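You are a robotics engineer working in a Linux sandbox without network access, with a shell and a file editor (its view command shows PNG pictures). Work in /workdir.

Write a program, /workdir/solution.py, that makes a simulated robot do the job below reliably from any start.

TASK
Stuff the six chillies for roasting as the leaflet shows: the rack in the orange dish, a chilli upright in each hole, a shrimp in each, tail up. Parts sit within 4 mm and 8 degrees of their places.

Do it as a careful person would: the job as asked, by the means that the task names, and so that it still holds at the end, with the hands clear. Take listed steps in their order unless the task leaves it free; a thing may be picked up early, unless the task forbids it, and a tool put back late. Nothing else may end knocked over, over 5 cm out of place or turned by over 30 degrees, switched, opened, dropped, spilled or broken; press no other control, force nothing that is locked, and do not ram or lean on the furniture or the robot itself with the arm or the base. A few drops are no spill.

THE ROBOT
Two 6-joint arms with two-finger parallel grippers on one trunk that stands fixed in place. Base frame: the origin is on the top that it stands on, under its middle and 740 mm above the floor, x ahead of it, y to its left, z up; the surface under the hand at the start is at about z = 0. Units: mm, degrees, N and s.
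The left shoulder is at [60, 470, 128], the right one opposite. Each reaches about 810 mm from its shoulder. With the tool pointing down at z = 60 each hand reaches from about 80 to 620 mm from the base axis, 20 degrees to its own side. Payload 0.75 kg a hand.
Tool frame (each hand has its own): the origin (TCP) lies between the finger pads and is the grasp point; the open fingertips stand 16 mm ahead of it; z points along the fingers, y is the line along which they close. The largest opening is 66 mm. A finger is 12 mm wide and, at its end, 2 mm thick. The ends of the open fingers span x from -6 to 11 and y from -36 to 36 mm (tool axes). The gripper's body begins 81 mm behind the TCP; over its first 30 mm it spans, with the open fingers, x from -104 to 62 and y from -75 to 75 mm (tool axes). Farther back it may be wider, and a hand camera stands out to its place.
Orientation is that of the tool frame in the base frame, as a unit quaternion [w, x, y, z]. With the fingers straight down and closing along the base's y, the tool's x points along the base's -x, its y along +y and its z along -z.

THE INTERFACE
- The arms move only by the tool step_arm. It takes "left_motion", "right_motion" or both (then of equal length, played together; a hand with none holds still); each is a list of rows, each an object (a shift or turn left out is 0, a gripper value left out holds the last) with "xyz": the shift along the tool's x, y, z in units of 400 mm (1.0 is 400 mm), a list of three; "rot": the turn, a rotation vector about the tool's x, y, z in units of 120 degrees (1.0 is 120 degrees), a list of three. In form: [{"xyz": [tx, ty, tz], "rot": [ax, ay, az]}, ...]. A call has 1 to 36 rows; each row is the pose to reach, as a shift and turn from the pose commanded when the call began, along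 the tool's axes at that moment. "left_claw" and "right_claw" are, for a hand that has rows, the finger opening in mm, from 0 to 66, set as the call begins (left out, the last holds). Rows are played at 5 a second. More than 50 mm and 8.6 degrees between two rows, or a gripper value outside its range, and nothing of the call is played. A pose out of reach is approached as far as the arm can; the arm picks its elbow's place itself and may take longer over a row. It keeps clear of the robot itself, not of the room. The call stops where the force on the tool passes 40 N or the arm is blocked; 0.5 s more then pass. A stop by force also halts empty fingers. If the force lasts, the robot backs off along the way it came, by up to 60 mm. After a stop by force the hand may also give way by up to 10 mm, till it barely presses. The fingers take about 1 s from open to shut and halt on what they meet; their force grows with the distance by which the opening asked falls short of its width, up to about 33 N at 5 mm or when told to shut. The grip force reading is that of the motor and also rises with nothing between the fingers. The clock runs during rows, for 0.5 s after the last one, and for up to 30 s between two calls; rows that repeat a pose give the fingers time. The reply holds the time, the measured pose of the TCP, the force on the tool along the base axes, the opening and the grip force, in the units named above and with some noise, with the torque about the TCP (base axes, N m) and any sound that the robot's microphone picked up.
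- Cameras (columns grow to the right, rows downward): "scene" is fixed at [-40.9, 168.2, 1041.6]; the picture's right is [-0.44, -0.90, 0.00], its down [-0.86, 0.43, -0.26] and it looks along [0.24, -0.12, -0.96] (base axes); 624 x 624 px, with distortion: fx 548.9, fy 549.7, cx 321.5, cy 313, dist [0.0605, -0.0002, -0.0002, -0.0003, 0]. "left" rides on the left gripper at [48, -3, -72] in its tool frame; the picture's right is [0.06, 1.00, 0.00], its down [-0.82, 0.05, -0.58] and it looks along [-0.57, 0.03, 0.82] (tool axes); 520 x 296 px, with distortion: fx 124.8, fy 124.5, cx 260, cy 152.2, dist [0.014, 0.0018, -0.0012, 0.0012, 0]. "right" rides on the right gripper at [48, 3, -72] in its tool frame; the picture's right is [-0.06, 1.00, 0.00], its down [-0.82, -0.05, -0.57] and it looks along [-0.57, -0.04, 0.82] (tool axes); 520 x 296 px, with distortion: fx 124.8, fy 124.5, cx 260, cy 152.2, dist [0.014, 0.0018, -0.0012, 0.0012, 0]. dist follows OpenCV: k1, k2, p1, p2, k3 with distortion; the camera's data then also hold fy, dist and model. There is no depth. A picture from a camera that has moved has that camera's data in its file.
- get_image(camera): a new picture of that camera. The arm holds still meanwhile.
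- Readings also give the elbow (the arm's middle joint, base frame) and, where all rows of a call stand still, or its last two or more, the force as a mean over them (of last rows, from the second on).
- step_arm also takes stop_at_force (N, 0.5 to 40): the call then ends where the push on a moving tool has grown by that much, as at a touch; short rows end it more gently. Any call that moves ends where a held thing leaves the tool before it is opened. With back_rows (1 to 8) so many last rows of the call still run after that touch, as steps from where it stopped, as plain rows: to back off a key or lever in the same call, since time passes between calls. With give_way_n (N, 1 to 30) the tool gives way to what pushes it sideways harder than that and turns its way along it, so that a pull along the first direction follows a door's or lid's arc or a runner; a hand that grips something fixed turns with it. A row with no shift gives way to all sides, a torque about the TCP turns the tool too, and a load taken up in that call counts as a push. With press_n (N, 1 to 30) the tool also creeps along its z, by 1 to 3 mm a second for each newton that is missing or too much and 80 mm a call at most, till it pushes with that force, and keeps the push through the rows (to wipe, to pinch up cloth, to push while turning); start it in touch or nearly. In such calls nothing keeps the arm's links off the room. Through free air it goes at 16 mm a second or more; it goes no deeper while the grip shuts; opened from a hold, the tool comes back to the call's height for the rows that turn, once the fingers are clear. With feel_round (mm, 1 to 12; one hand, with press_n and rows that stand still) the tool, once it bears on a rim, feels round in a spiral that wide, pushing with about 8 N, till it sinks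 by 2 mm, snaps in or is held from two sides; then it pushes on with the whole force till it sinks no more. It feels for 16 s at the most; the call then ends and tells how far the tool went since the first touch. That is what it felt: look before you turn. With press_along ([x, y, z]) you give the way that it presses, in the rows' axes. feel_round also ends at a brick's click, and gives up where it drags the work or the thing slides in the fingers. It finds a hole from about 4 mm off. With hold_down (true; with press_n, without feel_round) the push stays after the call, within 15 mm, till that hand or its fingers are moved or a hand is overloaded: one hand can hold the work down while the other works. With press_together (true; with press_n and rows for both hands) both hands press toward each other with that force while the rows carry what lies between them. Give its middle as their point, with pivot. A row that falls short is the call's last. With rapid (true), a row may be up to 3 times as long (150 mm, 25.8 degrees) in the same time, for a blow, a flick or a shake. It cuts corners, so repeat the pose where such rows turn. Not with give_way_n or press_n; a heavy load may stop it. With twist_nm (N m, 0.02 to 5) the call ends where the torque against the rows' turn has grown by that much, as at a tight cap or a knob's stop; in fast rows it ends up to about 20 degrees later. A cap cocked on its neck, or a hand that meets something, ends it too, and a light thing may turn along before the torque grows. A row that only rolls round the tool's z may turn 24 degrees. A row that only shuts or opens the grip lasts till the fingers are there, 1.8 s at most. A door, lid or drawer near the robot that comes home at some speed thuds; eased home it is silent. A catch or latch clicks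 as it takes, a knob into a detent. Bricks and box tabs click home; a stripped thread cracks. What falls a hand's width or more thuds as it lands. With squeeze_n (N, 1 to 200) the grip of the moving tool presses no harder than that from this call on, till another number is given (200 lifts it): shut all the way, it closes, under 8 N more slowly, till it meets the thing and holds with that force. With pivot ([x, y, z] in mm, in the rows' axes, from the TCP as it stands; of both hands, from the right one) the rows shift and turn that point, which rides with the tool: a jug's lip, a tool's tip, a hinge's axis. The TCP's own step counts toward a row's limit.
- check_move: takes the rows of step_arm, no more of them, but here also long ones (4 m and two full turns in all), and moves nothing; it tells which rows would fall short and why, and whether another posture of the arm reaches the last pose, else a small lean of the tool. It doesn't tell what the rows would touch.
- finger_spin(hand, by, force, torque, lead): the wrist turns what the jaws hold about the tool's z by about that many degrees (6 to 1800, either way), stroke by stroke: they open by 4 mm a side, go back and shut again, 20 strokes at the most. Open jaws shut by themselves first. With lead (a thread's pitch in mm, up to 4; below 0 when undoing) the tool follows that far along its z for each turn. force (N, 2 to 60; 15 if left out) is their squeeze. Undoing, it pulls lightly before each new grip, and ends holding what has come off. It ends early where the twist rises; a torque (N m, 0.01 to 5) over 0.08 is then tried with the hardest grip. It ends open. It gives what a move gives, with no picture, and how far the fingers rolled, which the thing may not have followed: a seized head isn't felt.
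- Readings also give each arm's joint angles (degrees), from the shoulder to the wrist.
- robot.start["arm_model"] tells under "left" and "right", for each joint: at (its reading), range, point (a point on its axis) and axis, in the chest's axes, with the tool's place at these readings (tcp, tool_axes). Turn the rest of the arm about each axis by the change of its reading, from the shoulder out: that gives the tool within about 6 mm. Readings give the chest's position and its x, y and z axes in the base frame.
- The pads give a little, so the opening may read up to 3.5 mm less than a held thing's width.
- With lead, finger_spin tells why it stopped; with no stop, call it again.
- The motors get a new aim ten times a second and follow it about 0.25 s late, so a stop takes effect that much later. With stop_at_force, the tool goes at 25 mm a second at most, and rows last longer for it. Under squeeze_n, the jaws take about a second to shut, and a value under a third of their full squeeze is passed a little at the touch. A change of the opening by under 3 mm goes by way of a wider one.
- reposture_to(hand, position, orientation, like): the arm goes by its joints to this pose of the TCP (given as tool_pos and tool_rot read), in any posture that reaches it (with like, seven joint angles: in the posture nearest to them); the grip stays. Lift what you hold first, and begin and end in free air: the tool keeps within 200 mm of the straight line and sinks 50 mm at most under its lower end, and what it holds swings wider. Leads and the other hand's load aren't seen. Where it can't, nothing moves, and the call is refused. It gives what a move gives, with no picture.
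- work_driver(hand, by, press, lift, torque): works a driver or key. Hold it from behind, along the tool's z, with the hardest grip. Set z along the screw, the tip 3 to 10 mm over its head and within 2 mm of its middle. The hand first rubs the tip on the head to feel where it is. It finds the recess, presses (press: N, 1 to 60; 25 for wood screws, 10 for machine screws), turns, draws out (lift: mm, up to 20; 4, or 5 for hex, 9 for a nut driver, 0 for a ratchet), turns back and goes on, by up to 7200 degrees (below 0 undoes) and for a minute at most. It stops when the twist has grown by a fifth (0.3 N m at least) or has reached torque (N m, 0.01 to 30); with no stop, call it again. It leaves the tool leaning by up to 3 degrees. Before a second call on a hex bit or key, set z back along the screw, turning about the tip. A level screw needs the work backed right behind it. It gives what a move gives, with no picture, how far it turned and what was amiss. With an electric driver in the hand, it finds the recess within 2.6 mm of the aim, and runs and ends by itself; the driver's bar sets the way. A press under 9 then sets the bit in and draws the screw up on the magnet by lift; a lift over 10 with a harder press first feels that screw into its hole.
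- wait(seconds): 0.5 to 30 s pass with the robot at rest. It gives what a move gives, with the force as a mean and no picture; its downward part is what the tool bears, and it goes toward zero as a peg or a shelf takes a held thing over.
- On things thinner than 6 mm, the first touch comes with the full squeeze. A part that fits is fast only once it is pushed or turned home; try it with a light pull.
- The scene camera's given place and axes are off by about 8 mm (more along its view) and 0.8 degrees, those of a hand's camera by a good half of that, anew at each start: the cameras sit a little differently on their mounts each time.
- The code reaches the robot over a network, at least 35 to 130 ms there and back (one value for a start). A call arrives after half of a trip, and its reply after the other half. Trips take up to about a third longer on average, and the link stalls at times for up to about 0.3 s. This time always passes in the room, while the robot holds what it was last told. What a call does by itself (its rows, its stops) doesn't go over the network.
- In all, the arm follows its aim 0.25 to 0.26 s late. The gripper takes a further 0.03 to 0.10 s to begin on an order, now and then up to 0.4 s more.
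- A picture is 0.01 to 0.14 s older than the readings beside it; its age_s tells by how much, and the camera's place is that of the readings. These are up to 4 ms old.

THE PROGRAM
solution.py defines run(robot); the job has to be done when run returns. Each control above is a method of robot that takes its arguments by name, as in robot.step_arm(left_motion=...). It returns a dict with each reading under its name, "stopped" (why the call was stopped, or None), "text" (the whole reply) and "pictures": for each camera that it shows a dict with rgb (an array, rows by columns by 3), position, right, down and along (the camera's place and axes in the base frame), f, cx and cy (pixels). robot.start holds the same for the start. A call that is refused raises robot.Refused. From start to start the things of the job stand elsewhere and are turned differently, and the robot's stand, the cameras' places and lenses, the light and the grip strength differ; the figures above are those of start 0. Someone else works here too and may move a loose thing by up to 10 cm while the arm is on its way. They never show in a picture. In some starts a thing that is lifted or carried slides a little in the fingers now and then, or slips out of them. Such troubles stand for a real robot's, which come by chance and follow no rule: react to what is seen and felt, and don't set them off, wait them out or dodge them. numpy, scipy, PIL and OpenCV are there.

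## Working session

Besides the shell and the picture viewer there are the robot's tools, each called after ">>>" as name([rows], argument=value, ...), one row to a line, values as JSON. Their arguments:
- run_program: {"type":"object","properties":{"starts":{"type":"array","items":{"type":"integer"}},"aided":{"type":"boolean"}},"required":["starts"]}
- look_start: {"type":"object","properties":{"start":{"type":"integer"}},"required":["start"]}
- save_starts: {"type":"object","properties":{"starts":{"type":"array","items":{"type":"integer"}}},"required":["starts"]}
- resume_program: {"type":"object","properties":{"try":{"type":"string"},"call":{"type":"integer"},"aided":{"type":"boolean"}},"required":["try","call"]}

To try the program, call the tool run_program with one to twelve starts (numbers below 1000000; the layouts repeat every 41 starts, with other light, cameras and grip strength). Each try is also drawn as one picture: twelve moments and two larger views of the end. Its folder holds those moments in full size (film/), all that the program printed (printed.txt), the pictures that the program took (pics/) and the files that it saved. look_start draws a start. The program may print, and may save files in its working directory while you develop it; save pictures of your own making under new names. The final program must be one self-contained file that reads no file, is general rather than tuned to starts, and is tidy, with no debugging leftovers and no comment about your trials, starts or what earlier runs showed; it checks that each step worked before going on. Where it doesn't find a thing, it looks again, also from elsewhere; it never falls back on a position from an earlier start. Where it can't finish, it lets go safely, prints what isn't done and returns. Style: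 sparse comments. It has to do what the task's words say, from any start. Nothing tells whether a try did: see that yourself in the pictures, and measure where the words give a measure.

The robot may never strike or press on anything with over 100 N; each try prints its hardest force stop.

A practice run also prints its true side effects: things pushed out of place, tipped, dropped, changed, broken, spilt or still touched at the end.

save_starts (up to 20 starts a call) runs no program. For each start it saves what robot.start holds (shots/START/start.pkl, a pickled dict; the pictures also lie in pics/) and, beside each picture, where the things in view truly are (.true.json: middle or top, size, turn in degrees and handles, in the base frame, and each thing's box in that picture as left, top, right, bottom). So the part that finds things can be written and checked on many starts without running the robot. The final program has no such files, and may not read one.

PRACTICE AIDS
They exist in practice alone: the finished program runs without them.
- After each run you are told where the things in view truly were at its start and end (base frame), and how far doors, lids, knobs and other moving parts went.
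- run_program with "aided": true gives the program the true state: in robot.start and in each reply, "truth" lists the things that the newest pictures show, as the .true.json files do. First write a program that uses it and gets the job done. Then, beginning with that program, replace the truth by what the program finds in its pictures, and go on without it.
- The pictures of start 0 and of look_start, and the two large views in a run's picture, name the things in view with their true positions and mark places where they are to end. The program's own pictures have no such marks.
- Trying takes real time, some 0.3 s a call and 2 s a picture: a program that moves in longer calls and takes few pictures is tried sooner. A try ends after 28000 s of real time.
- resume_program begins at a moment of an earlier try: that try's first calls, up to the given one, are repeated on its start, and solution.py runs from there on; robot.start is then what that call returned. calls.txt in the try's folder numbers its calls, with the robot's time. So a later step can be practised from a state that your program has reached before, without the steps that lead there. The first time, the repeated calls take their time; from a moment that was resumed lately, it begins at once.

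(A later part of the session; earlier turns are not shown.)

```bash
cd /workdir; cat src/vision.py src/shapes.py src/food.py
```

```text
# ---------------------------------------------------------------- pictures

def sample(image, px):
    flat = np.asarray(px, np.float32).reshape(-1, 2)
    grid = np.zeros((len(flat) // 512 + 1, 512, 2), np.float32)
    grid.reshape(-1, 2)[:len(flat)] = flat
    out = cv2.remap(image, grid, None, cv2.INTER_LINEAR, borderMode=cv2.BORDER_REPLICATE)
    return out.reshape((-1,) + image.shape[2:])[:len(flat)].reshape(np.shape(px)[:-1] + image.shape[2:])


def ramp(value, low, high):
    return np.clip((value - low) / (high - low), 0, 1)


def disc(size):
    return cv2.getStructuringElement(cv2.MORPH_ELLIPSE, (size, size))


def structure(image):
    scale = 8 * (60 + image.mean(axis=2, keepdims=True))
    gx, gy = cv2.Sobel(image, -1, 1, 0) / scale, cv2.Sobel(image, -1, 0, 1) / scale
    return np.dstack([(gx * gx).sum(2), 2 * (gx * gy).sum(2), (gy * gy).sum(2)])


def find_edges(image, px, normal, reach):
    """Offset along each normal of the clearest edge nearby, and its contrast. In a grey image, only rises count."""
    s = np.arange(-reach - 1.5, reach + 1.51, 0.5)
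    side = normal[:, ::-1] * [1, -1]
    line = px[:, None] + s[None, :, None] * normal[:, None]
    profile = sum(sample(image, line + k * side[:, None]) for k in (-1, 0, 1)) / 3
    step = profile[:, 4:] - profile[:, :-4]
    if image.ndim == 2:
        g = np.maximum(step, 0)
    else:
        g = np.linalg.norm(step, axis=2) / (60 + profile.mean(axis=(1, 2)))[:, None]
    s = s[3:-3]
    before, here, after = g[:, :-2], g[:, 1:-1], g[:, 2:]
    score = np.sqrt(here) * ((here >= before) & (here > after)) * np.exp(-0.5 * (s / reach) ** 2)
    rows, k = np.arange(len(px)), score.argmax(axis=1)
    a, b, c = before[rows, k], here[rows, k], after[rows, k]
    offset = s[k] + 0.25 * np.clip((c - a) / np.maximum(2 * b - a - c, 1e-6), -1, 1)
    return offset, b * (score[rows, k] > 0)


def best_of_draws(score, cov, rounds=6, draws=300):
    """Cross-entropy search for the highest score, round zero."""
    rng = np.random.default_rng(0)
    values, vectors = np.linalg.eigh(cov)
    root = vectors * np.sqrt(np.maximum(values, 0))
    mean, spread = np.zeros(len(cov)), np.eye(len(cov))
    for k in range(rounds):
        Z = mean + rng.standard_normal((draws * (1 if k else 3), len(cov))) @ np.linalg.cholesky(spread).T
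        Z[0] = mean
        elite = Z[np.argsort(0.15 * (Z * Z).sum(1) - score(Z @ root.T))[:draws // 12]]
        mean, spread = elite.mean(0), 1.2 * np.cov(elite.T) + 0.002 * np.eye(len(cov))
    return root @ elite[0]


def untwisted(pts, twists):
    """Camera-frame points as they are seen after each of these camera motions."""
    return (pts[None] - twists[:, None, 3:]) @ Rotation.from_rotvec(twists[:, :3], degrees=True).as_matrix()


class View:
    """A picture from a hand's camera, whose pose is C."""

    def __init__(self, arm, pic):
        self.arm, self.opening = arm, arm.opening
        self.rgb = np.asarray(pic["rgb"], np.float32)
        self.soft = cv2.GaussianBlur(self.rgb, (0, 0), 0.6)
        self.size = np.array(self.rgb.shape[1::-1])
        self.focal = np.array([pic["f"], pic.get("fy", pic["f"])], float)
        self.centre = np.array([pic["cx"], pic["cy"]], float)
        self.dist = np.asarray(pic.get("dist", np.zeros(5)), float)
        axes = Rotation.from_matrix(np.array([pic["right"], pic["down"], pic["along"]], float).T).as_matrix()
        self.q = arm.chain.nearest(pose(axes, pic["position"]) @ inv(MOUNTS[arm.side]), arm.q)
        self.C = arm.camera(self.q, arm.error)[0]
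        self.mask_fingers()

    def from_hand(self):
        """The same picture, with the tool's frame for the world's."""
        view = copy(self)
        view.C = self.arm.mount
        return view

    def project(self, pts):
        z = np.maximum(pts[..., 2], 0.3 * np.hypot(pts[..., 0], pts[..., 1]) + 1e-6)
        x, y = pts[..., 0] / z, pts[..., 1] / z
        k1, k2, p1, p2, k3 = self.dist
        r2 = x * x + y * y
        k = 1 + r2 * (k1 + r2 * (k2 + r2 * k3))
        u = x * k + 2 * p1 * x * y + p2 * (r2 + 2 * x * x)
        v = y * k + p1 * (r2 + 2 * y * y) + 2 * p2 * x * y
        return np.stack([u, v], -1) * self.focal + self.centre

    def pixels(self, pts):
        return self.project(apply(inv(self.C), pts))

    def clear(self, px, margin=3):
        inside = np.all((px >= margin) & (px <= self.size - 1 - margin), axis=-1)
        return inside & (sample(self.fingers, px) < 0.5)

    def mask_fingers(self):
        mask, to_camera = np.zeros(self.rgb.shape[:2], np.float32), inv(self.arm.mount)
        for s in (1, -1):
            corners = np.array([[-22.8, 6.1, -44], [-0.7, 0, 16], [9.5, 0, 16], [19.5, 22, -34]])
            back, b, a, d = self.project(apply(to_camera, (corners + [0, self.opening / 2, 0]) * [1, s, 1]))
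            outline = [b, a, d, d + [s * 400, 0], [d[0] + s * 400, 400], b + 3 * (back - b)]
            cv2.fillPoly(mask, [np.round(outline).astype(np.int32)], 1)
        mask[255:] = 1
        self.fingers = cv2.dilate(mask, np.ones((5, 5)))

    def trace(self, edges, to_camera):
        """Edge points in the camera's frame, their pixels, and the edges' normals in the picture."""
        pts = apply(to_camera, edges[:, 0])
        px = self.project(pts)
        along = unit(self.project(pts + 0.5 * edges[:, 1] @ to_camera[:3, :3].T) - px + 1e-9)
        return pts, px, along[:, ::-1] * [1, -1]

    def slopes(self, pts, normal):
        """Pixels along each normal per unit of the camera's motion."""
        n = normal * self.focal / pts[:, 2:]
        a = np.c_[n, -(n * pts[:, :2]).sum(1) / pts[:, 2]]
        return np.c_[np.radians(np.cross(a, pts)), -a]

    @cached_property
    def gradients(self):
        return structure(cv2.GaussianBlur(self.rgb, (0, 0), 1.2)) * (1 - self.fingers[..., None])

    def edge_strength(self, px, normal):
        terms = np.stack([normal[..., 0] ** 2, normal[..., 0] * normal[..., 1], normal[..., 1] ** 2], -1)
        strength = np.sqrt(np.maximum((sample(self.gradients, px) * terms).sum(-1), 0))
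        return np.minimum(strength / 0.07, 1) * np.all((px >= 0) & (px < self.size), axis=-1)

    @cached_property
    def colours(self):
        """Redness, yellowness and brightness, as logarithms, against those of the wooden top."""
        r, g, b = np.log(self.soft + 8).transpose(2, 0, 1)
        tones = np.dstack([r - g, g - b, g])
        some = tones[::3, ::3][self.fingers[::3, ::3] == 0]
        wood = some[(np.abs(some[:, 0] - 0.35) < 0.2) & (some[:, 1] > 0.42) & (some[:, 1] < 1.0) & (some[:, 2] > 4)]
        return tones - (np.median(wood, axis=0) if len(wood) > 100 else np.float32([0.34, 0.55, 4.9]))

    @cached_property
    def glow(self):
        return 0.04 * np.sqrt(self.soft[..., 0] + self.soft[..., 1])

    @cached_property
    def redness(self):
        return 0.3 * np.tanh((self.colours[..., 0] - 0.6 * self.colours[..., 1]) / 0.4)

    @cached_property
    def likeness(self):
        red, yellow, light = self.colours.transpose(2, 0, 1)
        pale = ramp(-yellow, 0.14, 0.3) * ramp(-red, 0.07, 0.15) * ramp(light, -0.9, -0.6)
        skin = ramp(yellow, 0.15, 0.4) * ramp(-np.abs(red + 0.1), -0.42, -0.32) * (1 - self.fingers)
        blotches = np.maximum(cv2.morphologyEx(light, cv2.MORPH_BLACKHAT, disc(15)), 2 * cv2.morphologyEx(light, cv2.MORPH_TOPHAT, disc(7)))
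        skin = np.maximum(skin, ramp(blotches, 0.5, 0.8) * cv2.dilate(skin, disc(15)))
        return {"orange": ramp(red, 0.2, 0.45), "pale": pale, "white": pale * ramp(light, 0.1, 0.3),
                "green": ramp(-red, 0.25, 0.4) * ramp(yellow, 0.0, 0.3),
                "yellow": cv2.morphologyEx(skin, cv2.MORPH_CLOSE, disc(5)),
                "red": ramp(red, 0.08, 0.22),
                "flesh": ramp(-np.abs(red + 0.11), -0.15, -0.08) * ramp(-np.abs(yellow + 0.24), -0.19, -0.12),
                "brown": ramp(-yellow, 0.03, 0.13) * ramp(-light, 0.02, 0.16) * ramp(-np.abs(red - 0.05), -0.22, -0.12)}

    def scan(self, stencils, edges, z, cell, turns, low, high, apart):
        """Slide and turn colour stencils and an outline over a level plane. Gives (score, x, y, yaw), best first."""
        xs, ys = np.arange(low[0], high[0], cell), np.arange(low[1], high[1], cell)
        pts = apply(inv(self.C), np.dstack([*np.meshgrid(xs, ys), np.full((len(ys), len(xs)), z)]))
        px, distance = self.project(pts), np.linalg.norm(pts, axis=2)
        seen = self.clear(px, 1) & (pts[..., 2] > 0.35 * distance) & (self.C[2, 3] - z > 0.45 * distance)
        if seen.sum() < 50:
            return []
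        rows, columns = ndimage.find_objects(seen.astype(int))[0]
        xs, ys, px, seen = xs[columns], ys[rows], px[rows, columns], seen[rows, columns]
        xx, xy, yy = structure(sample(self.soft, px)).transpose(2, 0, 1)
        size = np.hypot(xx - yy, xy) + 1e-9
        weight = np.minimum(np.sqrt(size) / 0.06, 1) / size * seen
        lines = [cv2.GaussianBlur(part * weight, (0, 0), 0.8) for part in (xx - yy, xy)]
        colours = [sample(self.likeness[colour], px) * seen for colour in stencils]
        n = len(next(iter(stencils.values())))
        scores = []
        for yaw in turns:
            turn = cv2.getRotationMatrix2D((n // 2, n // 2), -yaw, 1)
            kernels = [cv2.warpAffine(stencil, turn, (n, n)) for stencil in stencils.values()] + [*np.zeros((2, n, n), np.float32)]
            turned = edges @ rot([0, 0, yaw]).T
            j, i = (np.round(turned[:, 0, :2] / cell).astype(int) + n // 2).T
            c, s = turned[:, 1, :2].T
            np.add.at(kernels[-2], (i, j), (s * s - c * c) / len(edges))
            np.add.at(kernels[-1], (i, j), -2 * s * c / len(edges))
            parts = [cv2.filter2D(m, -1, k, borderType=cv2.BORDER_CONSTANT) for m, k in zip(colours + lines, kernels)]
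            scores.append(np.sqrt(np.maximum(sum(parts[:-2]), 0) * np.maximum(sum(parts[-2:]), 0)))
        best, yaws = np.max(scores, axis=0), np.asarray(turns)[np.argmax(scores, axis=0)]
        peaks = np.argwhere((best == ndimage.maximum_filter(best, int(apart / cell))) & (best > 0.1))
        return sorted(((float(best[i, j]), xs[j], ys[i], float(yaws[i, j])) for i, j in peaks), reverse=True)


def stencil_grid(radius, cell):
    v = np.arange(-int(radius / cell), int(radius / cell) + 1) * cell
    return np.meshgrid(v, v)


def balanced(inside, outside, weight=1.0):
    return (weight * (inside / inside.sum() - outside / outside.sum())).astype(np.float32)


def segment(a, b, spacing=6.0):
    a, b = np.asarray(a, float), np.asarray(b, float)
    n = max(2, int(np.linalg.norm(b - a) / spacing))
    pts = a + (b - a) * ((np.arange(n) + 0.5) / n)[:, None]
    return np.stack([pts, np.tile(unit(b - a), (n, 1))], 1)


def circle(centre, radius, n=18):
    a = 2 * np.pi * (np.arange(n) + 0.5) / n
    c, s = np.cos(a), np.sin(a)
    return np.stack([np.asarray(centre, float) + radius * np.c_[c, s, 0 * a], np.c_[-s, c, 0 * a]], 1)


def rectangle(half_x, half_y, z, corner, skip=0.0, spacing=6.0):
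    """Anticlockwise, without the corners and without the middles of the short sides."""
    x, y = half_x - corner, half_y - corner
    half = np.vstack([segment([half_x, -y, z], [half_x, -skip, z], spacing), segment([half_x, skip, z], [half_x, y, z], spacing),
                      segment([x, half_y, z], [-x, half_y, z], spacing)])
    return np.vstack([half, half * [-1, -1, 1]])


def finger_edges(opening):
    tip, heel, back, outer = np.array([[9.5, 0, 16], [-0.7, 0, 16], [-22.8, 6.1, -44], [17.4, 17.8, -24]]) + [0, opening / 2, 0]
    one = np.vstack([segment(tip, heel, 1.7)[1:-1], segment(heel, back, 2.7)[1:-1], segment(outer, tip, 2.3)[1:-1]])
    return np.vstack([one, one * [[1, -1, 1], [-1, 1, -1]]])


# ------------------------------------------------------------------ shapes

LENGTH, MOUTH, BORE = 72.0, 16.0, 13.7


class Shape:
    """Rings strung along a line in the x-z plane; `radii` lie in that plane and `widths` across it."""

    def __init__(self, x, z, radii, widths, bore=None):
        self.centres, self.radii, self.bore = np.c_[x, 0 * x, z], radii, bore
        self.stretch = np.c_[np.ones(len(x)), widths / radii, np.ones(len(x))]
        step = np.gradient(self.centres, axis=0)
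        self.along, self.slope = unit(step), np.gradient(np.maximum(radii, widths)) / np.linalg.norm(step, axis=1)
        self.balls = np.c_[self.centres, np.maximum(radii, widths)][1:-1:3]
        if bore:
            self.balls = np.vstack([self.balls[:-1], np.c_[self.ring(-1, 8, radii[-1] - 3)[:, 0] - [0, 0, 4], np.full(8, 4.5)]])

    def flanks(self, eye):
        """Where lines of sight graze the body: points and outward normals."""
        d = (eye - self.centres) / self.stretch
        ahead = (d * self.along).sum(1)
        across = d - ahead[:, None] * self.along + 1e-9
        c = (self.radii + self.slope * ahead) / np.linalg.norm(across, axis=1)
        u, s = unit(across), np.sqrt(np.maximum(1 - c * c, 0))
        out = []
        for side in (1, -1):
            radial = c[:, None] * u + side * s[:, None] * np.cross(self.along, u)
            normal = unit((radial - self.slope[:, None] * self.along) / self.stretch)
            out.append(np.stack([self.centres + self.radii[:, None] * radial * self.stretch, normal], 1)[s > 0.3])
        return np.vstack(out)

    def ring(self, k, n, radius=None):
        a = 2 * np.pi * (np.arange(n) + 0.5) / n
        radial = np.cos(a)[:, None] * np.cross([0, 1, 0], self.along[k]) + np.sin(a)[:, None] * [0, 1, 0]
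        return np.stack([self.centres[k] + (radius or self.radii[k]) * radial * self.stretch[k], unit(radial / self.stretch[k])], 1)

    def end(self, k, n, eye):
        """The part of an end's rim that lies on the outline."""
        ring, out = self.ring(k, n), self.along[k] * (1 if k else -1)
        sight = unit(eye - ring[:, 0])
        side, facing = ((ring[:, 1] - self.slope[k] * self.along[k]) * sight).sum(1), sight @ out
        normal = unit(np.abs(facing)[:, None] * ring[:, 1] + np.abs(side)[:, None] * out + 1e-9)
        return np.stack([ring[:, 0], normal], 1)[side * facing < 0]

    def outline(self, eye):
        """Edges as points and directions, and which of them lie inside a bright rim."""
        open_end = self.bore and unit(eye - self.centres[-1])[2] > 0.25
        surface = np.vstack([self.flanks(eye), self.end(0, 8, eye), self.end(-1, 28 if self.bore else 6, eye)])
        edges = np.stack([surface[:, 0], unit(np.cross(eye - surface[:, 0], surface[:, 1]))], 1)
        if not self.bore:
            edges = edges[~shaded(eye, edges[:, 0], np.c_[self.centres, self.radii - 1.5], both_ways=True)]
        elif open_end:
            edges = np.vstack([edges[edges[:, 0, 2] < LENGTH - 1], circle(self.centres[-1], self.bore, 30) * [[1], [-1]]])
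        return edges, (edges[:, 0, 2] > LENGTH - 1) & bool(open_end)


def chilli_shape(radii=(1.1, 3.1, 6.4, 9.3, 12.2, 14.9, 16.9, MOUTH), bore=BORE, start=1.0):
    z = np.linspace(start, LENGTH, 22)
    radii = np.interp(z, (0, 3.5, 10, 20, 30, 45, 60, LENGTH), radii)
    return Shape(0 * z, z, radii, radii, bore)


def shrimp_shape(radii=(6, 7.9, 8.6, 8.6, 8.2, 7, 5.7, 3.9, 3.2, 2), widths=(4.2, 5.3, 6), line=(36.0, 24.3, 90.0, 93.1, 0.9)):
    straight, bend, sweep, length, start = line
    s = np.linspace(start, length, 33)
    a = np.clip((s - straight) / bend, 0, np.radians(sweep))
    rest = s - straight - a * bend
    x, z = bend * (1 - np.cos(a)) + rest * np.sin(a), straight + bend * np.sin(a) + rest * np.cos(a)
    knots, s = (0, 5, 14, 25, 37, 50, 62, 73, 82, 94), np.linspace(0, 94, 33)
    return Shape(x, z, np.interp(s, knots, radii), np.interp(s, knots, [*radii[:7], *widths]))


Fit = namedtuple("Fit", "T count quality")


def fit(outline, guess, pivot, spread, sights, colour=None, search=True):
    """Lay an outline on pictures, turning and shifting it about the frame `pivot` within `spread`.

    `sights` pairs each view with a test for hidden points; `colour` is one that fills the outline."""
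    spread, local, z = np.asarray(spread, float), inv(pivot) @ guess, np.zeros(6)

    def traces(z):
        T = pivot @ twist(z * spread) @ local
        for view, hidden in sights:
            edges, rim = outline(apply(inv(T), view.C[:3, 3]))
            pts, px, normal = view.trace(edges, inv(view.C) @ T)
            ok = view.clear(px, 2) & (pts[:, 2] > 0.4 * np.linalg.norm(pts, axis=1)) & ~hidden(view.C[:3, 3], apply(T, edges[:, 0]))
            if ok.any():
                yield view, edges[ok], rim[ok], pts[ok], px[ok], normal[ok]

    def filling(view, rim, pts, px, normal):
        if colour is None:
            return 0.0
        inward = normal * view.focal[0] / pts[:, 2:]
        contrast = sum(np.sign(mm) * sample(view.likeness[colour], px + mm * inward) for mm in (-5, -2, 2, 5))
        return 0.5 * contrast[..., ~rim].sum(-1) * len(rim) / max(np.sum(~rim), 20)

    def score(Z):
        turns = Rotation.from_rotvec(Z[:, :3] * spread[:3], degrees=True).as_matrix().transpose(0, 2, 1)
        total = np.zeros(len(Z))
        for view, edges, rim, pts, _, normal in seen:
            px = view.pixels(apply(pivot, apply(local, edges[:, 0]) @ turns + (Z[:, 3:] * spread[3:])[:, None]))
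            total += view.edge_strength(px, normal).sum(1) + filling(view, rim, pts, px, normal)
        return total / 2

    if search:
        seen = list(traces(z))
        z = best_of_draws(score, 1.3 * np.eye(6), rounds=5, draws=200)
    for reach in (3, 3, 2, 2, 1.5):
        H, g, count, merit = np.eye(6), -z, 0, 0.0
        centre = apply(pivot, z[3:] * spread[3:])
        for view, _, rim, pts, px, normal in traces(z):
            grey = view.redness if colour == "orange" else view.glow
            offset, contrast = np.where(rim, find_edges(grey, px, normal, reach), find_edges(view.soft, px, normal, reach))
            moves = np.c_[turn_columns(view.C, pivot[:3, :3].T, centre), shift_columns(view.C) @ pivot[:3, :3]]
            slopes = view.slopes(pts, normal)
            J = -slopes @ moves * spread
            weight = (contrast > 0.07) / (1 + (4 * offset / reach) ** 2)
            H, g, count = H + J.T @ (J * weight[:, None]), g + J.T @ (weight * offset), count + len(px)
            met = np.sum((contrast > 0.07) & (np.abs(offset) < np.maximum(0.9, 0.6 * np.linalg.norm(slopes[:, 3:], axis=1))))
            share = 0 if colour is None else min(np.sum(~rim) / 20, 1)
            merit += (1 - share / 2) * met + 0.7 * filling(view, rim, pts, px, normal)
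        z = z + np.linalg.solve(H, g)
    return Fit(pivot @ twist(z * spread) @ local, count, merit / max(count, 1))


# ------------------------------------------------------------------- parts

FLOOR = 4.0


@dataclass(eq=False)
class Hold:
    """A way to grip: where on the part, and how far in from the fingertips."""
    frame: np.ndarray
    depth: float
    opening: float
    width: tuple
    release: float
    squeeze: float
    drops: tuple
    leans: tuple
    aside: float = 0.0
    cost: float = 0.0


class Rack:
    name, colour, bar, mass = "rack", None, 0.6, 0.35
    top = Hold(pose(None, [0, 0, DECK]), 12, 48, (22, 36), 42, 200, (0,), range(-30, 31, 5))
    balls = np.array([[x, y, z, 4] for x in np.linspace(-90, 90, 7) for y in (-55, 0, 55) for z in (4, 38)], float)

    @staticmethod
    def outline(eye):
        return EDGES["rack"], np.zeros(len(EDGES["rack"]), bool)


class Handle:
    """The nearer of the dish's two handles: all that shows well of it once the rack is in."""
    colour = "orange"

    @staticmethod
    def outline(eye):
        return HANDLE * [np.sign(eye[0]), np.sign(eye[0]), 1], np.ones(len(HANDLE), bool)


class Food:
    mass = 0.02

    def __init__(self):
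        self.balls, self.outline, self.board = self.shape.balls, self.shape.outline, self.name + " board"

    def seat(self, hole):
        """Its place in the rack's frame, with its x pointing outward."""
        x, y, _ = HOLES[hole]
        return flat_pose(x, y, 90 * np.sign(y), self.level)

    def lying(self, x, y, yaw, rest, ground):
        turn, height = self.rests[rest]
        R = rot([0, 0, yaw]) @ rot(turn)
        return pose(R, [x, y, ground + height] - R @ self.middle)

    def centre(self, T):
        return apply(T, self.middle)

    def guesses(self, view, ground, cell=2.0):
        """Where such things seem to lie, as (score, x, y, yaw, rest), best first."""
        found, (x, y) = [], stencil_grid(56, cell)
        low, high = view.C[:2, 3] - 300, view.C[:2, 3] + 300
        for rest in range(len(self.rests)):
            T = self.lying(0, 0, 0, rest, 0)
            centres = apply(T, self.shape.centres)
            out = np.hypot(x[..., None] - centres[:, 0], y[..., None] - centres[:, 1]) - self.shape.radii
            stencils = self.stencils(out.min(axis=2) < 0, np.abs(out.min(axis=2) - 6) < 4, out.argmin(axis=2))
            edges = self.outline(apply(inv(T), 400 * UP))[0] @ T[:3, :3].T + [T[:3, 3], [0, 0, 0]]
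            hits = view.scan(stencils, edges, ground + self.rests[rest][1], cell, range(0, 360, 10), low, high, 30)
            found += [(*hit, rest) for hit in hits if hit[0] > 0.3]
        return sorted(found, reverse=True)[:12]


class Chilli(Food):
    """Its frame has the tip for its origin and z toward the mouth."""
    name, shape, colour, bar = "chilli", chilli_shape(), "yellow", 0.62
    middle, rests, level, turns = (0, 0, 44), [([0, 81, 0], 14.3)], 0.0, (0, 180)
    sides = (Hold(pose(None, [0, 0, 60]), 7, 52, (27, 38), 43, 15, (3,), range(20, 46, 5)),
             Hold(pose(None, [0, 0, 68]), 3, 18, (1, 10), 14, 15, (3,), (45, 50, 55), aside=13, cost=40))
    top = Hold(pose(None, [0, 0, 62]), 5, 46, (27, 38), 43, 12, (1.5,), range(-30, 31, 10))

    @staticmethod
    def stencils(inside, outside, ring):
        return {"yellow": balanced(inside, outside)}


class Shrimp(Food):
    """Its frame has the head's end for its origin, z along the straight part and x toward the tail."""
    name, shape, colour, bar = "shrimp", shrimp_shape(), None, 0.8
    middle, rests, level, turns = (18, 0, 32), [([-92, 0, 0], 8.3), ([92, 0, 0], 8.3)], 33.5, (0,)
    sides = (Hold(pose(rot([0, 6, 0]), [0, 0, 37]), 3, 36, (10, 21), 28, 12, (9, 12, 15, 18, 21), range(25, 46, 5)),)
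    top = Hold(pose(None, [5, 0, 50]), 6, 32, (9, 21), 30, 15, (2,), range(-30, 31, 10))

    @staticmethod
    def stencils(inside, outside, ring):
        body, tail = inside & (ring <= 25), inside & (ring > 25)
        return {"flesh": balanced(body, outside, 0.65), "red": balanced(tail, body, 0.35)}


RACK, CHILLI, SHRIMP = Rack(), Chilli(), Shrimp()


class Part:
    """Its pose is kept against what carries it: a board, the rack, a hand or the top itself."""

    def __init__(self, kind, carrier, T):
        self.kind, self.hole, self.hold = kind, None, None
        self.put(T, carrier)

    def put(self, T, carrier=None):
        self.carrier = carrier or self.carrier
        self.local = inv(self.carrier()) @ T

    @property
    def T(self):
        return self.carrier() @ self.local

    @property
    def centre(self):
        return self.kind.centre(self.T)
```

```bash
cd /workdir; cat src/arm.py src/world.py
```

```text
# -------------------------------------------------------------------- arms

ROW_MM, ROW_DEG = 42.0, 7.5


class Lag:
    """How far each joint rests from its command: sag and friction, learnt on the way."""

    def __init__(self):
        self.gain = np.array([[0, 0, 0.15, 0], [0, -0.13, 0.25, 0.08], [0, -0.13, 0.22, 0.07],
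                              [0, -0.7, 0.15, 0], [0, -0.5, 0.18, 0], [0, 0, 0.22, 0]], float)
        spread = np.array([[0.2, 0, 0.08, 0], [0.3, 0.05, 0.15, 0.03], [0.3, 0.05, 0.15, 0.03],
                           [0.3, 0.4, 0.08, 0], [0.3, 0.4, 0.08, 0], [0.3, 0, 0.1, 0]])
        self.cov = np.array([np.diag(s ** 2) for s in spread])

    @staticmethod
    def terms(load, way):
        return np.stack([np.ones(6), load, way, way * np.abs(load)], 1)

    def predict(self, load, way):
        return (self.terms(load, way) * self.gain).sum(1)

    def learn(self, load, way, seen, moved):
        f = self.terms(load, way)
        self.cov[:, 0, 0] += 0.04 ** 2
        stuck = (seen - self.predict(load, way)) * way > 0
        for j in np.flatnonzero(moved | stuck):
            k = self.cov[j] @ f[j] / (f[j] @ self.cov[j] @ f[j] + 0.15 ** 2)
            self.gain[j] += k * np.clip(seen[j] - f[j] @ self.gain[j], -0.8, 0.8)
            self.cov[j] -= np.outer(k, f[j] @ self.cov[j])


MOUNTS = {"left": pose(rot([-28.08, -26.41, 83.61]), [47.5, -2.85, -71.05]),
          "right": pose(rot([-26.85, -28.52, 90.22]), [47.45, 2.75, -71.75])}

# What the readings don't know: joint zeros, the foot's place and tilt, flex, the camera's seat.
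ZEROS, FOOT, TILT, FLEX, SEAT = slice(0, 6), slice(6, 9), slice(9, 11), slice(11, 15), slice(15, 21)
ERROR_SPREAD = np.array([1.5, 1, 1, 4, 1.5, 3.5, 3, 3, 1.2, 0.4, 0.4, 0.04, 0.06, 0.35, 0.35, 0.3, 0.3, 0.3, 3, 3, 6])


def twist(x):
    return pose(rot(x[:3]), x[3:6])


def turn_columns(C, ways, points):
    """The camera's motion, in its own axes, per degree of turn about these lines."""
    return np.vstack([(ways @ C[:3, :3]).T, np.radians(np.cross(ways, C[:3, 3] - points) @ C[:3, :3]).T])


def shift_columns(C):
    return np.vstack([np.zeros((3, 3)), C[:3, :3].T])


class Arm:
    """Joint angles are the motors' readings; poses are true ones, as far as `error` is known."""

    def __init__(self, robot, side):
        self.robot, self.side, self.chain = robot, side, Chain(side)
        self.error = np.zeros(21)
        self.lag = Lag()
        self.held, self.load = None, 0.0
        self.take(robot.start)
        self.forget_command()

    def take(self, reply):
        side = self.side
        self.reply = reply
        read = pose(Rotation.from_quat(np.roll(reply[side + "_tool_rot"], -1)).as_matrix(), reply[side + "_tool_pos"])
        self.q = self.chain.nearest(read, np.delete(reply[side + "_joint angles"], 2))
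        self.opening, self.squeeze = reply[side + "_opening"], reply[side + "_finger_force"]
        self.force = np.array(reply[side + "_force"])

    def forget_command(self):
        self.way = np.zeros(6)
        self.command = self.chain.forward(self.q + self.lag.predict(self.chain.weight(self.q, self.load), self.way))

    def foot(self, error):
        R, ground = rot(np.r_[error[TILT], 0]), self.chain.shoulder * [1, 1, 0]
        return pose(R, ground + error[FOOT] - R @ ground)

    def bent(self, q, error):
        return q + error[ZEROS] + np.r_[0, error[FLEX], 0] * self.chain.weight(q)

    def tool(self, q, error=None):
        error = self.error if error is None else error
        return self.foot(error) @ self.chain.forward(self.bent(q, error))

    @property
    def T(self):
        return self.tool(self.q)

    @property
    def mount(self):
        return MOUNTS[self.side] @ twist(self.error[SEAT])

    def camera(self, q, error):
        """The camera's pose, and how it moves with each entry of `error`."""
        C = self.tool(q, error) @ MOUNTS[self.side] @ twist(error[SEAT])
        F = self.foot(error)
        ways, points = self.chain.axes(self.bent(q, error))
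        joints = turn_columns(C, ways @ F[:3, :3].T, apply(F, points))
        tilt = turn_columns(C, np.eye(3)[:2], self.chain.shoulder * [1, 1, 0])
        return C, np.hstack([joints, shift_columns(C), tilt, (joints * self.chain.weight(q))[:, 1:5], np.eye(6)])

    def solve(self, T, margin=6.0):
        """Readings that give this pose, with the wrist bent the usual way; None if there are none."""
        q = self.chain.solve(inv(self.foot(self.error)) @ T)
        if q is None:
            return None
        q = 2 * q - self.bent(q, self.error)
        return q if np.all(q > LIMITS[:, 0] + margin) and np.all(q < LIMITS[:, 1] - margin) else None

    def play(self, poses, **options):
        rows = []
        for P in poses:
            D = inv(self.command) @ P
            rows.append({"xyz": (D[:3, 3] / 400).tolist(), "rot": (rotvec(D[:3, :3]) / 120).tolist()})
        self.take(self.robot.step_arm(**{self.side + "_motion": rows}, **options))
        self.command = poses[-1]
        if self.reply["stopped"]:
            self.forget_command()
        return not self.reply["stopped"]

    def follow(self, path, free=True, rest=1, **options):
        """Go through these joint angles, leading each joint by its lag. False if the arm was stopped."""
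        begin, last, way = self.q, self.q, self.way
        before, poses = self.chain.nearest(self.command, self.q), []
        for q in path:
            going = np.abs(q - last) > 0.06
            way, last = np.where(going, np.sign(q - last), way), np.where(going, q, last)
            aim = q + self.lag.predict(self.chain.weight(q, self.load), way)
            if len(path) == 1 and np.abs(q - begin).max() < 2:
                onward = np.where(way == self.way, before + 1.2 * (q - begin), aim)
                aim = np.where(going, onward, before)
            poses += self.rows_between(before, aim)
            before = aim
        poses += poses[-1:] * rest
        for i in range(0, len(poses), 36):
            if not self.play(poses[i:i + 36], **options):
                return False
        self.way = way
        if free:
            self.lag.learn(self.chain.weight(self.q, self.load), way, before - self.q, (self.q - begin) * way > 0.1)
        return True

    def rows_between(self, a, b):
        n = max(1, int(np.ceil(np.abs(b - a).max() / 9)))
        while True:
            poses = [self.chain.forward(a + (b - a) * i / n) for i in range(n + 1)]
            worst = np.max([np.divide(gap(A, B), (ROW_MM, ROW_DEG)) for A, B in zip(poses, poses[1:])])
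            if worst <= 1:
                return poses[1:]
            n = max(n + 1, int(n * worst))

    def line(self, T, step=15.0, start=None):
        """Joint angles along a straight line to T; None if a part of it is out of reach."""
        start = self.T if start is None else start
        mm, deg = gap(start, T)
        n = int(max(1, np.ceil(mm / step), np.ceil(deg / 6)))
        path = [self.solve(blend(start, T, (i + 1) / n), 1.0) for i in range(n)]
        return None if any(q is None for q in path) else path

    def settle(self, T, within=1.5, point=(0, 0, 0)):
        """Close in on a pose, judged at a point of the tool. The outer joints, which stick least, make up small misses."""
        def miss():
            now = self.T
            return np.r_[apply(T, point) - apply(now, point), rotvec(T[:3, :3] @ now[:3, :3].T)]

        for slack in (1, 1, 1.2, 1.6, 2, 2.4):
            mm, deg = np.linalg.norm(miss().reshape(2, 3), axis=1)
            if mm < slack * within and deg < slack * 1.5 or mm > 2.5 and self.force @ unit(miss()[:3]) < -12:
                break
            ways, points = self.chain.axes(self.q)
            J = np.vstack([np.radians(np.cross(ways, apply(self.T, point) - points)).T, ways.T])
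            J = J * ([1, 1, 1, 1, 1, 1] if mm > 4 or deg > 1.5 else [0, 0, 1, 1, 1, 1])
            if not self.follow([self.q + np.linalg.solve(J.T @ J + 0.05 * np.eye(6), J.T @ miss())]):
                return False
        return True

    def grip(self, opening, squeeze=200, rows=4):
        self.play([self.command] * rows, squeeze_n=squeeze, **{self.side + "_claw": opening})
        return self.opening


# ------------------------------------------------------------------- world

DECK, BOARD = 42.1, 8.0
HOLES = np.array([[x, y, DECK] for y in (29.0, -29.0) for x in (-57.0, 0.0, 57.0)])
HANDLE = np.vstack([segment([103, -30.3, 26], [113, -30.3, 26], 4), segment([114.4, -28, 26], [114.4, 28, 26]),
                    segment([113, 30.3, 26], [103, 30.3, 26], 4)])
EDGES = {"dish": np.vstack([rectangle(99.4, 67.6, 26.5, 12, skip=34), HANDLE, HANDLE * [-1, -1, 1], rectangle(98.6, 66.3, 3.7, 12, skip=40)]),
         "rack": np.vstack([rectangle(93, 58.1, DECK, 4, skip=27)] + [circle(hole, 15.35) for hole in HOLES]),
         "chilli board": rectangle(125, 120, BOARD, 10, spacing=8),
         "shrimp board": rectangle(125, 120.1, BOARD, 12, spacing=8)}
BOXES = {"dish": [([-100, -68, 0], [100, 68, 26.5]), ([-115, -31, 20], [115, 31, 26.5])],
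         "rack": [([-93, -58, 0], [93, 58, DECK]), ([-95, -22, 0], [-91, 22, 70]), ([91, -22, 0], [95, 22, 70])],
         "chilli board": [([-125, -120, 0], [125, 120, BOARD])],
         "shrimp board": [([-137, -120, 0], [137, 120, BOARD])]}
SILHOUETTES = ("dish", "chilli board")
SPOTS = {name: slice(42 + 3 * k, 45 + 3 * k) for k, name in enumerate(EDGES)}
ARMS = {"left": slice(0, 21), "right": slice(21, 42)}
JITTER = slice(-6, None)


def flat_stencils(name, cell):
    x, y = stencil_grid(195 if "board" in name else 140, cell)
    half = {"dish": (99, 67), "rack": (93, 58)}.get(name, (125, 120))
    out = np.maximum(np.abs(x) - half[0], np.abs(y) - half[1])
    inside, outside = (out < 0) & (out > -24), (out > 2) & (out < 22)
    if name == "rack":
        return {"pale": balanced(out < 0, outside)}
    if name == "shrimp board":
        strips = (np.abs(np.abs(x) - 131) < 9) & (np.abs(y) < 110)
        return {"white": balanced(inside, outside, 0.75), "green": balanced(strips, (np.abs(out - 6) < 9) & ~strips, 0.35)}
    return {"orange" if name == "dish" else "brown": balanced(inside, outside)}


def flat_guesses(view, name, lift=0.0, cell=4.0):
    z = EDGES[name][0, 0, 2]
    top = EDGES[name][np.abs(EDGES[name][:, 0, 2] - z) < 3]
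    return view.scan(flat_stencils(name, cell), top, z + lift, cell, range(0, 180, 5), (0, -660), (680, 660), 60)


def leaflet_guesses(view, behind, cell=4.0):
    """Where the leaflet's front meets the top."""
    x, y = stencil_grid(240, cell)
    band = np.abs(y) < 16
    stencils = {"pale": balanced(band & (y > 0) & (np.abs(x) < 210), band & ((y < 0) | (np.abs(x) > 216)))}
    hits = view.scan(stencils, segment([-205, 0, 0], [205, 0, 0], 12), 0.0, cell, range(-120, -59, 3), (behind - 60, -660), (760, 660), 60)
    return [hit for hit in hits if hit[1] > behind]


def split(T):
    """A pose as a place on the top (x, y, yaw) and a stance there (height and tilt)."""
    place = T[0, 3], T[1, 3], bearing(T[:3, 0])
    return place, inv(flat_pose(*place)) @ T


def sides_met(edges, met):
    """In how many of the four directions edges were met; two that only face each other count as one."""
    ways = np.round(np.arctan2(edges[met, 1, 1], edges[met, 1, 0]) / (np.pi / 2)).astype(int) % 4
    seen = np.bincount(ways, minlength=4) >= 5
    return int(seen.sum()) if seen[::2].any() and seen[1::2].any() else int(seen.any())


class World:
    """One Kalman filter over the errors of both arms and the places of dish, rack and boards."""

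    def __init__(self, arms):
        self.arms = arms
        self.P = np.diag(np.r_[ERROR_SPREAD, ERROR_SPREAD, np.ones(3 * len(EDGES) + 6)] ** 2)
        self.x = np.zeros(len(self.P))
        self.stance = dict.fromkeys(EDGES, pose())
        self.known = set()

    def spot(self, name, x=None):
        return flat_pose(*(self.x if x is None else x)[SPOTS[name]]) @ self.stance[name]

    def keep(self, x, P):
        self.x, self.P = x, P
        for arm in self.arms:
            arm.error = x[ARMS[arm.side]].copy()

    def loosen(self, name, mm, deg):
        self.P[SPOTS[name], SPOTS[name]] += np.diag([mm, mm, deg]) ** 2

    def camera(self, view, x):
        C, own = view.arm.camera(view.q, x[ARMS[view.arm.side]])
        J = np.zeros((6, len(x)))
        J[:, ARMS[view.arm.side]], J[:, JITTER] = own, np.eye(6)
        return C @ twist(x[JITTER]), J

    def relative(self, name, C, J, x):
        """How the camera moves against a thing, for each entry of the state."""
        J = J.copy()
        J[:, SPOTS[name]] = -np.c_[shift_columns(C)[:, :2], turn_columns(C, UP[None], self.spot(name, x)[:3, 3])]
        return J

    @staticmethod
    def solve(x0, P, x, J, miss, weight):
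        """One step of the iterated update."""
        H = J.T @ (J * weight[:, None])
        after = np.linalg.solve(np.eye(len(x)) + P @ H, P)
        return x0 + after @ (J.T @ (weight * miss) + H @ (x - x0)), (after + after.T) / 2

    def seat_camera(self, view):
        """Find how the camera sits on the hand, from the outline of the fingers."""
        arm, edges = view.arm, finger_edges(view.opening)
        seat = np.arange(len(self.x))[ARMS[arm.side]][SEAT]
        x, P = self.x.copy(), self.P
        grey = view.soft.mean(axis=2)
        if P[seat[-1], seat[-1]] > 4:
            bright = cv2.GaussianBlur(np.sqrt(np.minimum(view.soft.max(axis=2), 140)), (0, 0), 1.5)
            pts, _, normal = view.trace(edges, inv(arm.mount))

            def score(twists):
                px = view.project(untwisted(pts, twists))
                return (sample(bright, px - 2 * normal) - sample(bright, px + 2 * normal)).sum(1)

            x[seat] += best_of_draws(score, 1.5 * P[np.ix_(seat, seat)], draws=200)
        for reach in (4, 3, 2, 2):
            pts, px, normal = view.trace(edges, inv(MOUNTS[arm.side] @ twist(x[seat])))
            offset, contrast = find_edges(grey, px, -normal, reach)
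            J = np.zeros((len(px), len(x)))
            J[:, seat] = view.slopes(pts, -normal)
            x, P = self.solve(self.x, self.P, x, J, offset, (contrast > 14) / (1 + (4 * offset / reach) ** 2) / 0.6 ** 2)
        found = np.mean((contrast > 14) & (np.abs(offset) < 0.6)) > 0.6
        if found:
            self.keep(x, P)
            view.C = arm.camera(view.q, arm.error)[0]
            view.mask_fingers()
        return found

    def in_sight(self, view, name, C, x, cover):
        T, edges = self.spot(name, x), EDGES[name]
        pts, px, _ = view.trace(edges, inv(C) @ T)
        distance = np.linalg.norm(pts, axis=1)
        ok = view.clear(px, 4) & (pts[:, 2] > 0.4 * distance) & (C[2, 3] - T[2, 3] - edges[:, 0, 2] > 0.3 * distance)
        if name in SILHOUETTES:
            outside = ((apply(inv(T), C[:3, 3]) - edges[:, 0]) * np.cross(edges[:, 1], UP)).sum(1) > 10
            ok &= outside == (edges[:, 0, 2] < 5)
        if ok.any():
            ok[ok] = ~cover(name).hides(C[:3, 3], apply(T, edges[ok, 0]))
        return edges[ok]

    def match(self, view, names, x0, P0, cover):
        """The state that lays these things' edges on the picture, and for each the edges in sight and which were met."""
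        x, P = x0.copy(), P0
        C, J = self.camera(view, x)
        parts = {name: self.in_sight(view, name, C, x, cover) for name in names}
        parts = {name: edges for name, edges in parts.items() if len(edges) >= 12}
        if not parts:
            return x, P, {}
        traces = {name: view.trace(edges, inv(C) @ self.spot(name, x)) for name, edges in parts.items()}
        links = {name: self.relative(name, C, J, x) for name in parts}
        rows = np.vstack([view.slopes(traces[name][0], traces[name][2]) @ links[name] for name in parts])
        doubt = np.sqrt(np.percentile(((rows @ P) * rows).sum(1), 80))
        if doubt > 1.5:
            values, vectors = np.linalg.eigh(P)
            root = vectors * np.sqrt(np.maximum(values, 0))
            basis = root @ np.linalg.svd(rows @ root, full_matrices=False)[2][:9].T

            def score(Z):
                return sum(view.edge_strength(view.project(untwisted(pts[::2], Z @ (links[name] @ basis).T)), normal[::2]).sum(1)
                           for name, (pts, _, normal) in traces.items())

            x = x + basis @ best_of_draws(score, 1.3 * np.eye(9))
        for reach in (4, 4, 3, 2, 2):
            C, J = self.camera(view, x)
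            rows, misses, weights, tally = [], [], [], {}
            for name, edges in parts.items():
                pts, px, normal = view.trace(edges, inv(C) @ self.spot(name, x))
                offset, contrast = find_edges(view.redness if name == "dish" else view.soft, px, normal, reach)
                clear = view.clear(px)
                good = clear & (contrast > 0.07)
                rows.append(view.slopes(pts, normal) @ self.relative(name, C, J, x))
                misses.append(offset)
                weights.append(good / (1 + (4 * offset / reach) ** 2))
                tally[name] = edges[clear], (good & (np.abs(offset) < 0.8))[clear]
            x, P = self.solve(x0, P0, x, np.vstack(rows), np.concatenate(misses), np.concatenate(weights))
        return x, P, tally

    def prior(self):
        x, P = self.x.copy(), self.P.copy()
        x[JITTER], P[JITTER], P[:, JITTER] = 0, 0, 0
        P[JITTER, JITTER] = np.diag([0.05, 0.05, 0.05, 0.3, 0.3, 0.3]) ** 2
        return x, P

    def absorb(self, view, cover):
        """Learn from a picture. Gives the things that it shows where they were thought, and those that it misses there."""
        names, missed = sorted(self.known), set()
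        while True:
            x, P, tally = self.match(view, names, *self.prior(), cover)
            share = {name: (met.sum() + 2) / (len(met) + 4) for name, (_, met) in tally.items()}
            worst = min(share, key=share.get, default=None)
            if worst is None or share[worst] > 0.5:
                break
            names.remove(worst)
            if len(tally[worst][1]) > 40:
                missed.add(worst)
        if tally:
            own = ARMS[view.arm.side]
            P[own, own] += np.diag(np.r_[ERROR_SPREAD[:15] * 0.01, np.zeros(6)] ** 2)
            self.keep(x, P)
        view.C = self.camera(view, x)[0]
        return {name for name, (edges, met) in tally.items() if sides_met(edges, met) >= 2}, missed

    def admit(self, view, name, guesses, cover):
        """Try these places for a thing and keep the one whose edges the picture bears out best."""
        spot, best = SPOTS[name], None
        for guess in guesses:
            x, P = self.prior()
            x[spot], P[spot], P[:, spot] = guess, 0, 0
            C, J = self.camera(view, x)
            pts, _, normal = view.trace(EDGES[name], inv(C) @ self.spot(name, x))
            rows = view.slopes(pts, normal) @ self.relative(name, C, J, x)
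            link = np.eye(len(x))
            link[spot] = -np.linalg.lstsq(rows[:, spot], rows, rcond=None)[0]
            link[spot, spot] = 0
            P = link @ P @ link.T
            P[spot, spot] += np.diag([5, 5, 3.0]) ** 2
            x, P, tally = self.match(view, [name], x, P, cover)
            if tally:
                edges, met = tally[name]
                merit = met.sum() * met.mean()
                if met.sum() >= 28 and met.mean() > 0.68 and sides_met(edges, met) >= 3 and (best is None or merit > best[0]):
                    best = (merit, x, P)
        if best is not None:
            self.keep(*best[1:])
            self.known.add(name)
            view.C = self.camera(view, self.x)[0]
        return best is not None

    def put_into(self, name, other, T):
        """Note that a thing now stands at T, in or on another."""
        link = np.eye(len(self.x))
        link[SPOTS[name]] = link[SPOTS[other]]
        self.P = link @ self.P @ link.T
        self.x[SPOTS[name]], self.stance[name] = split(T)
        self.known.add(name)
```

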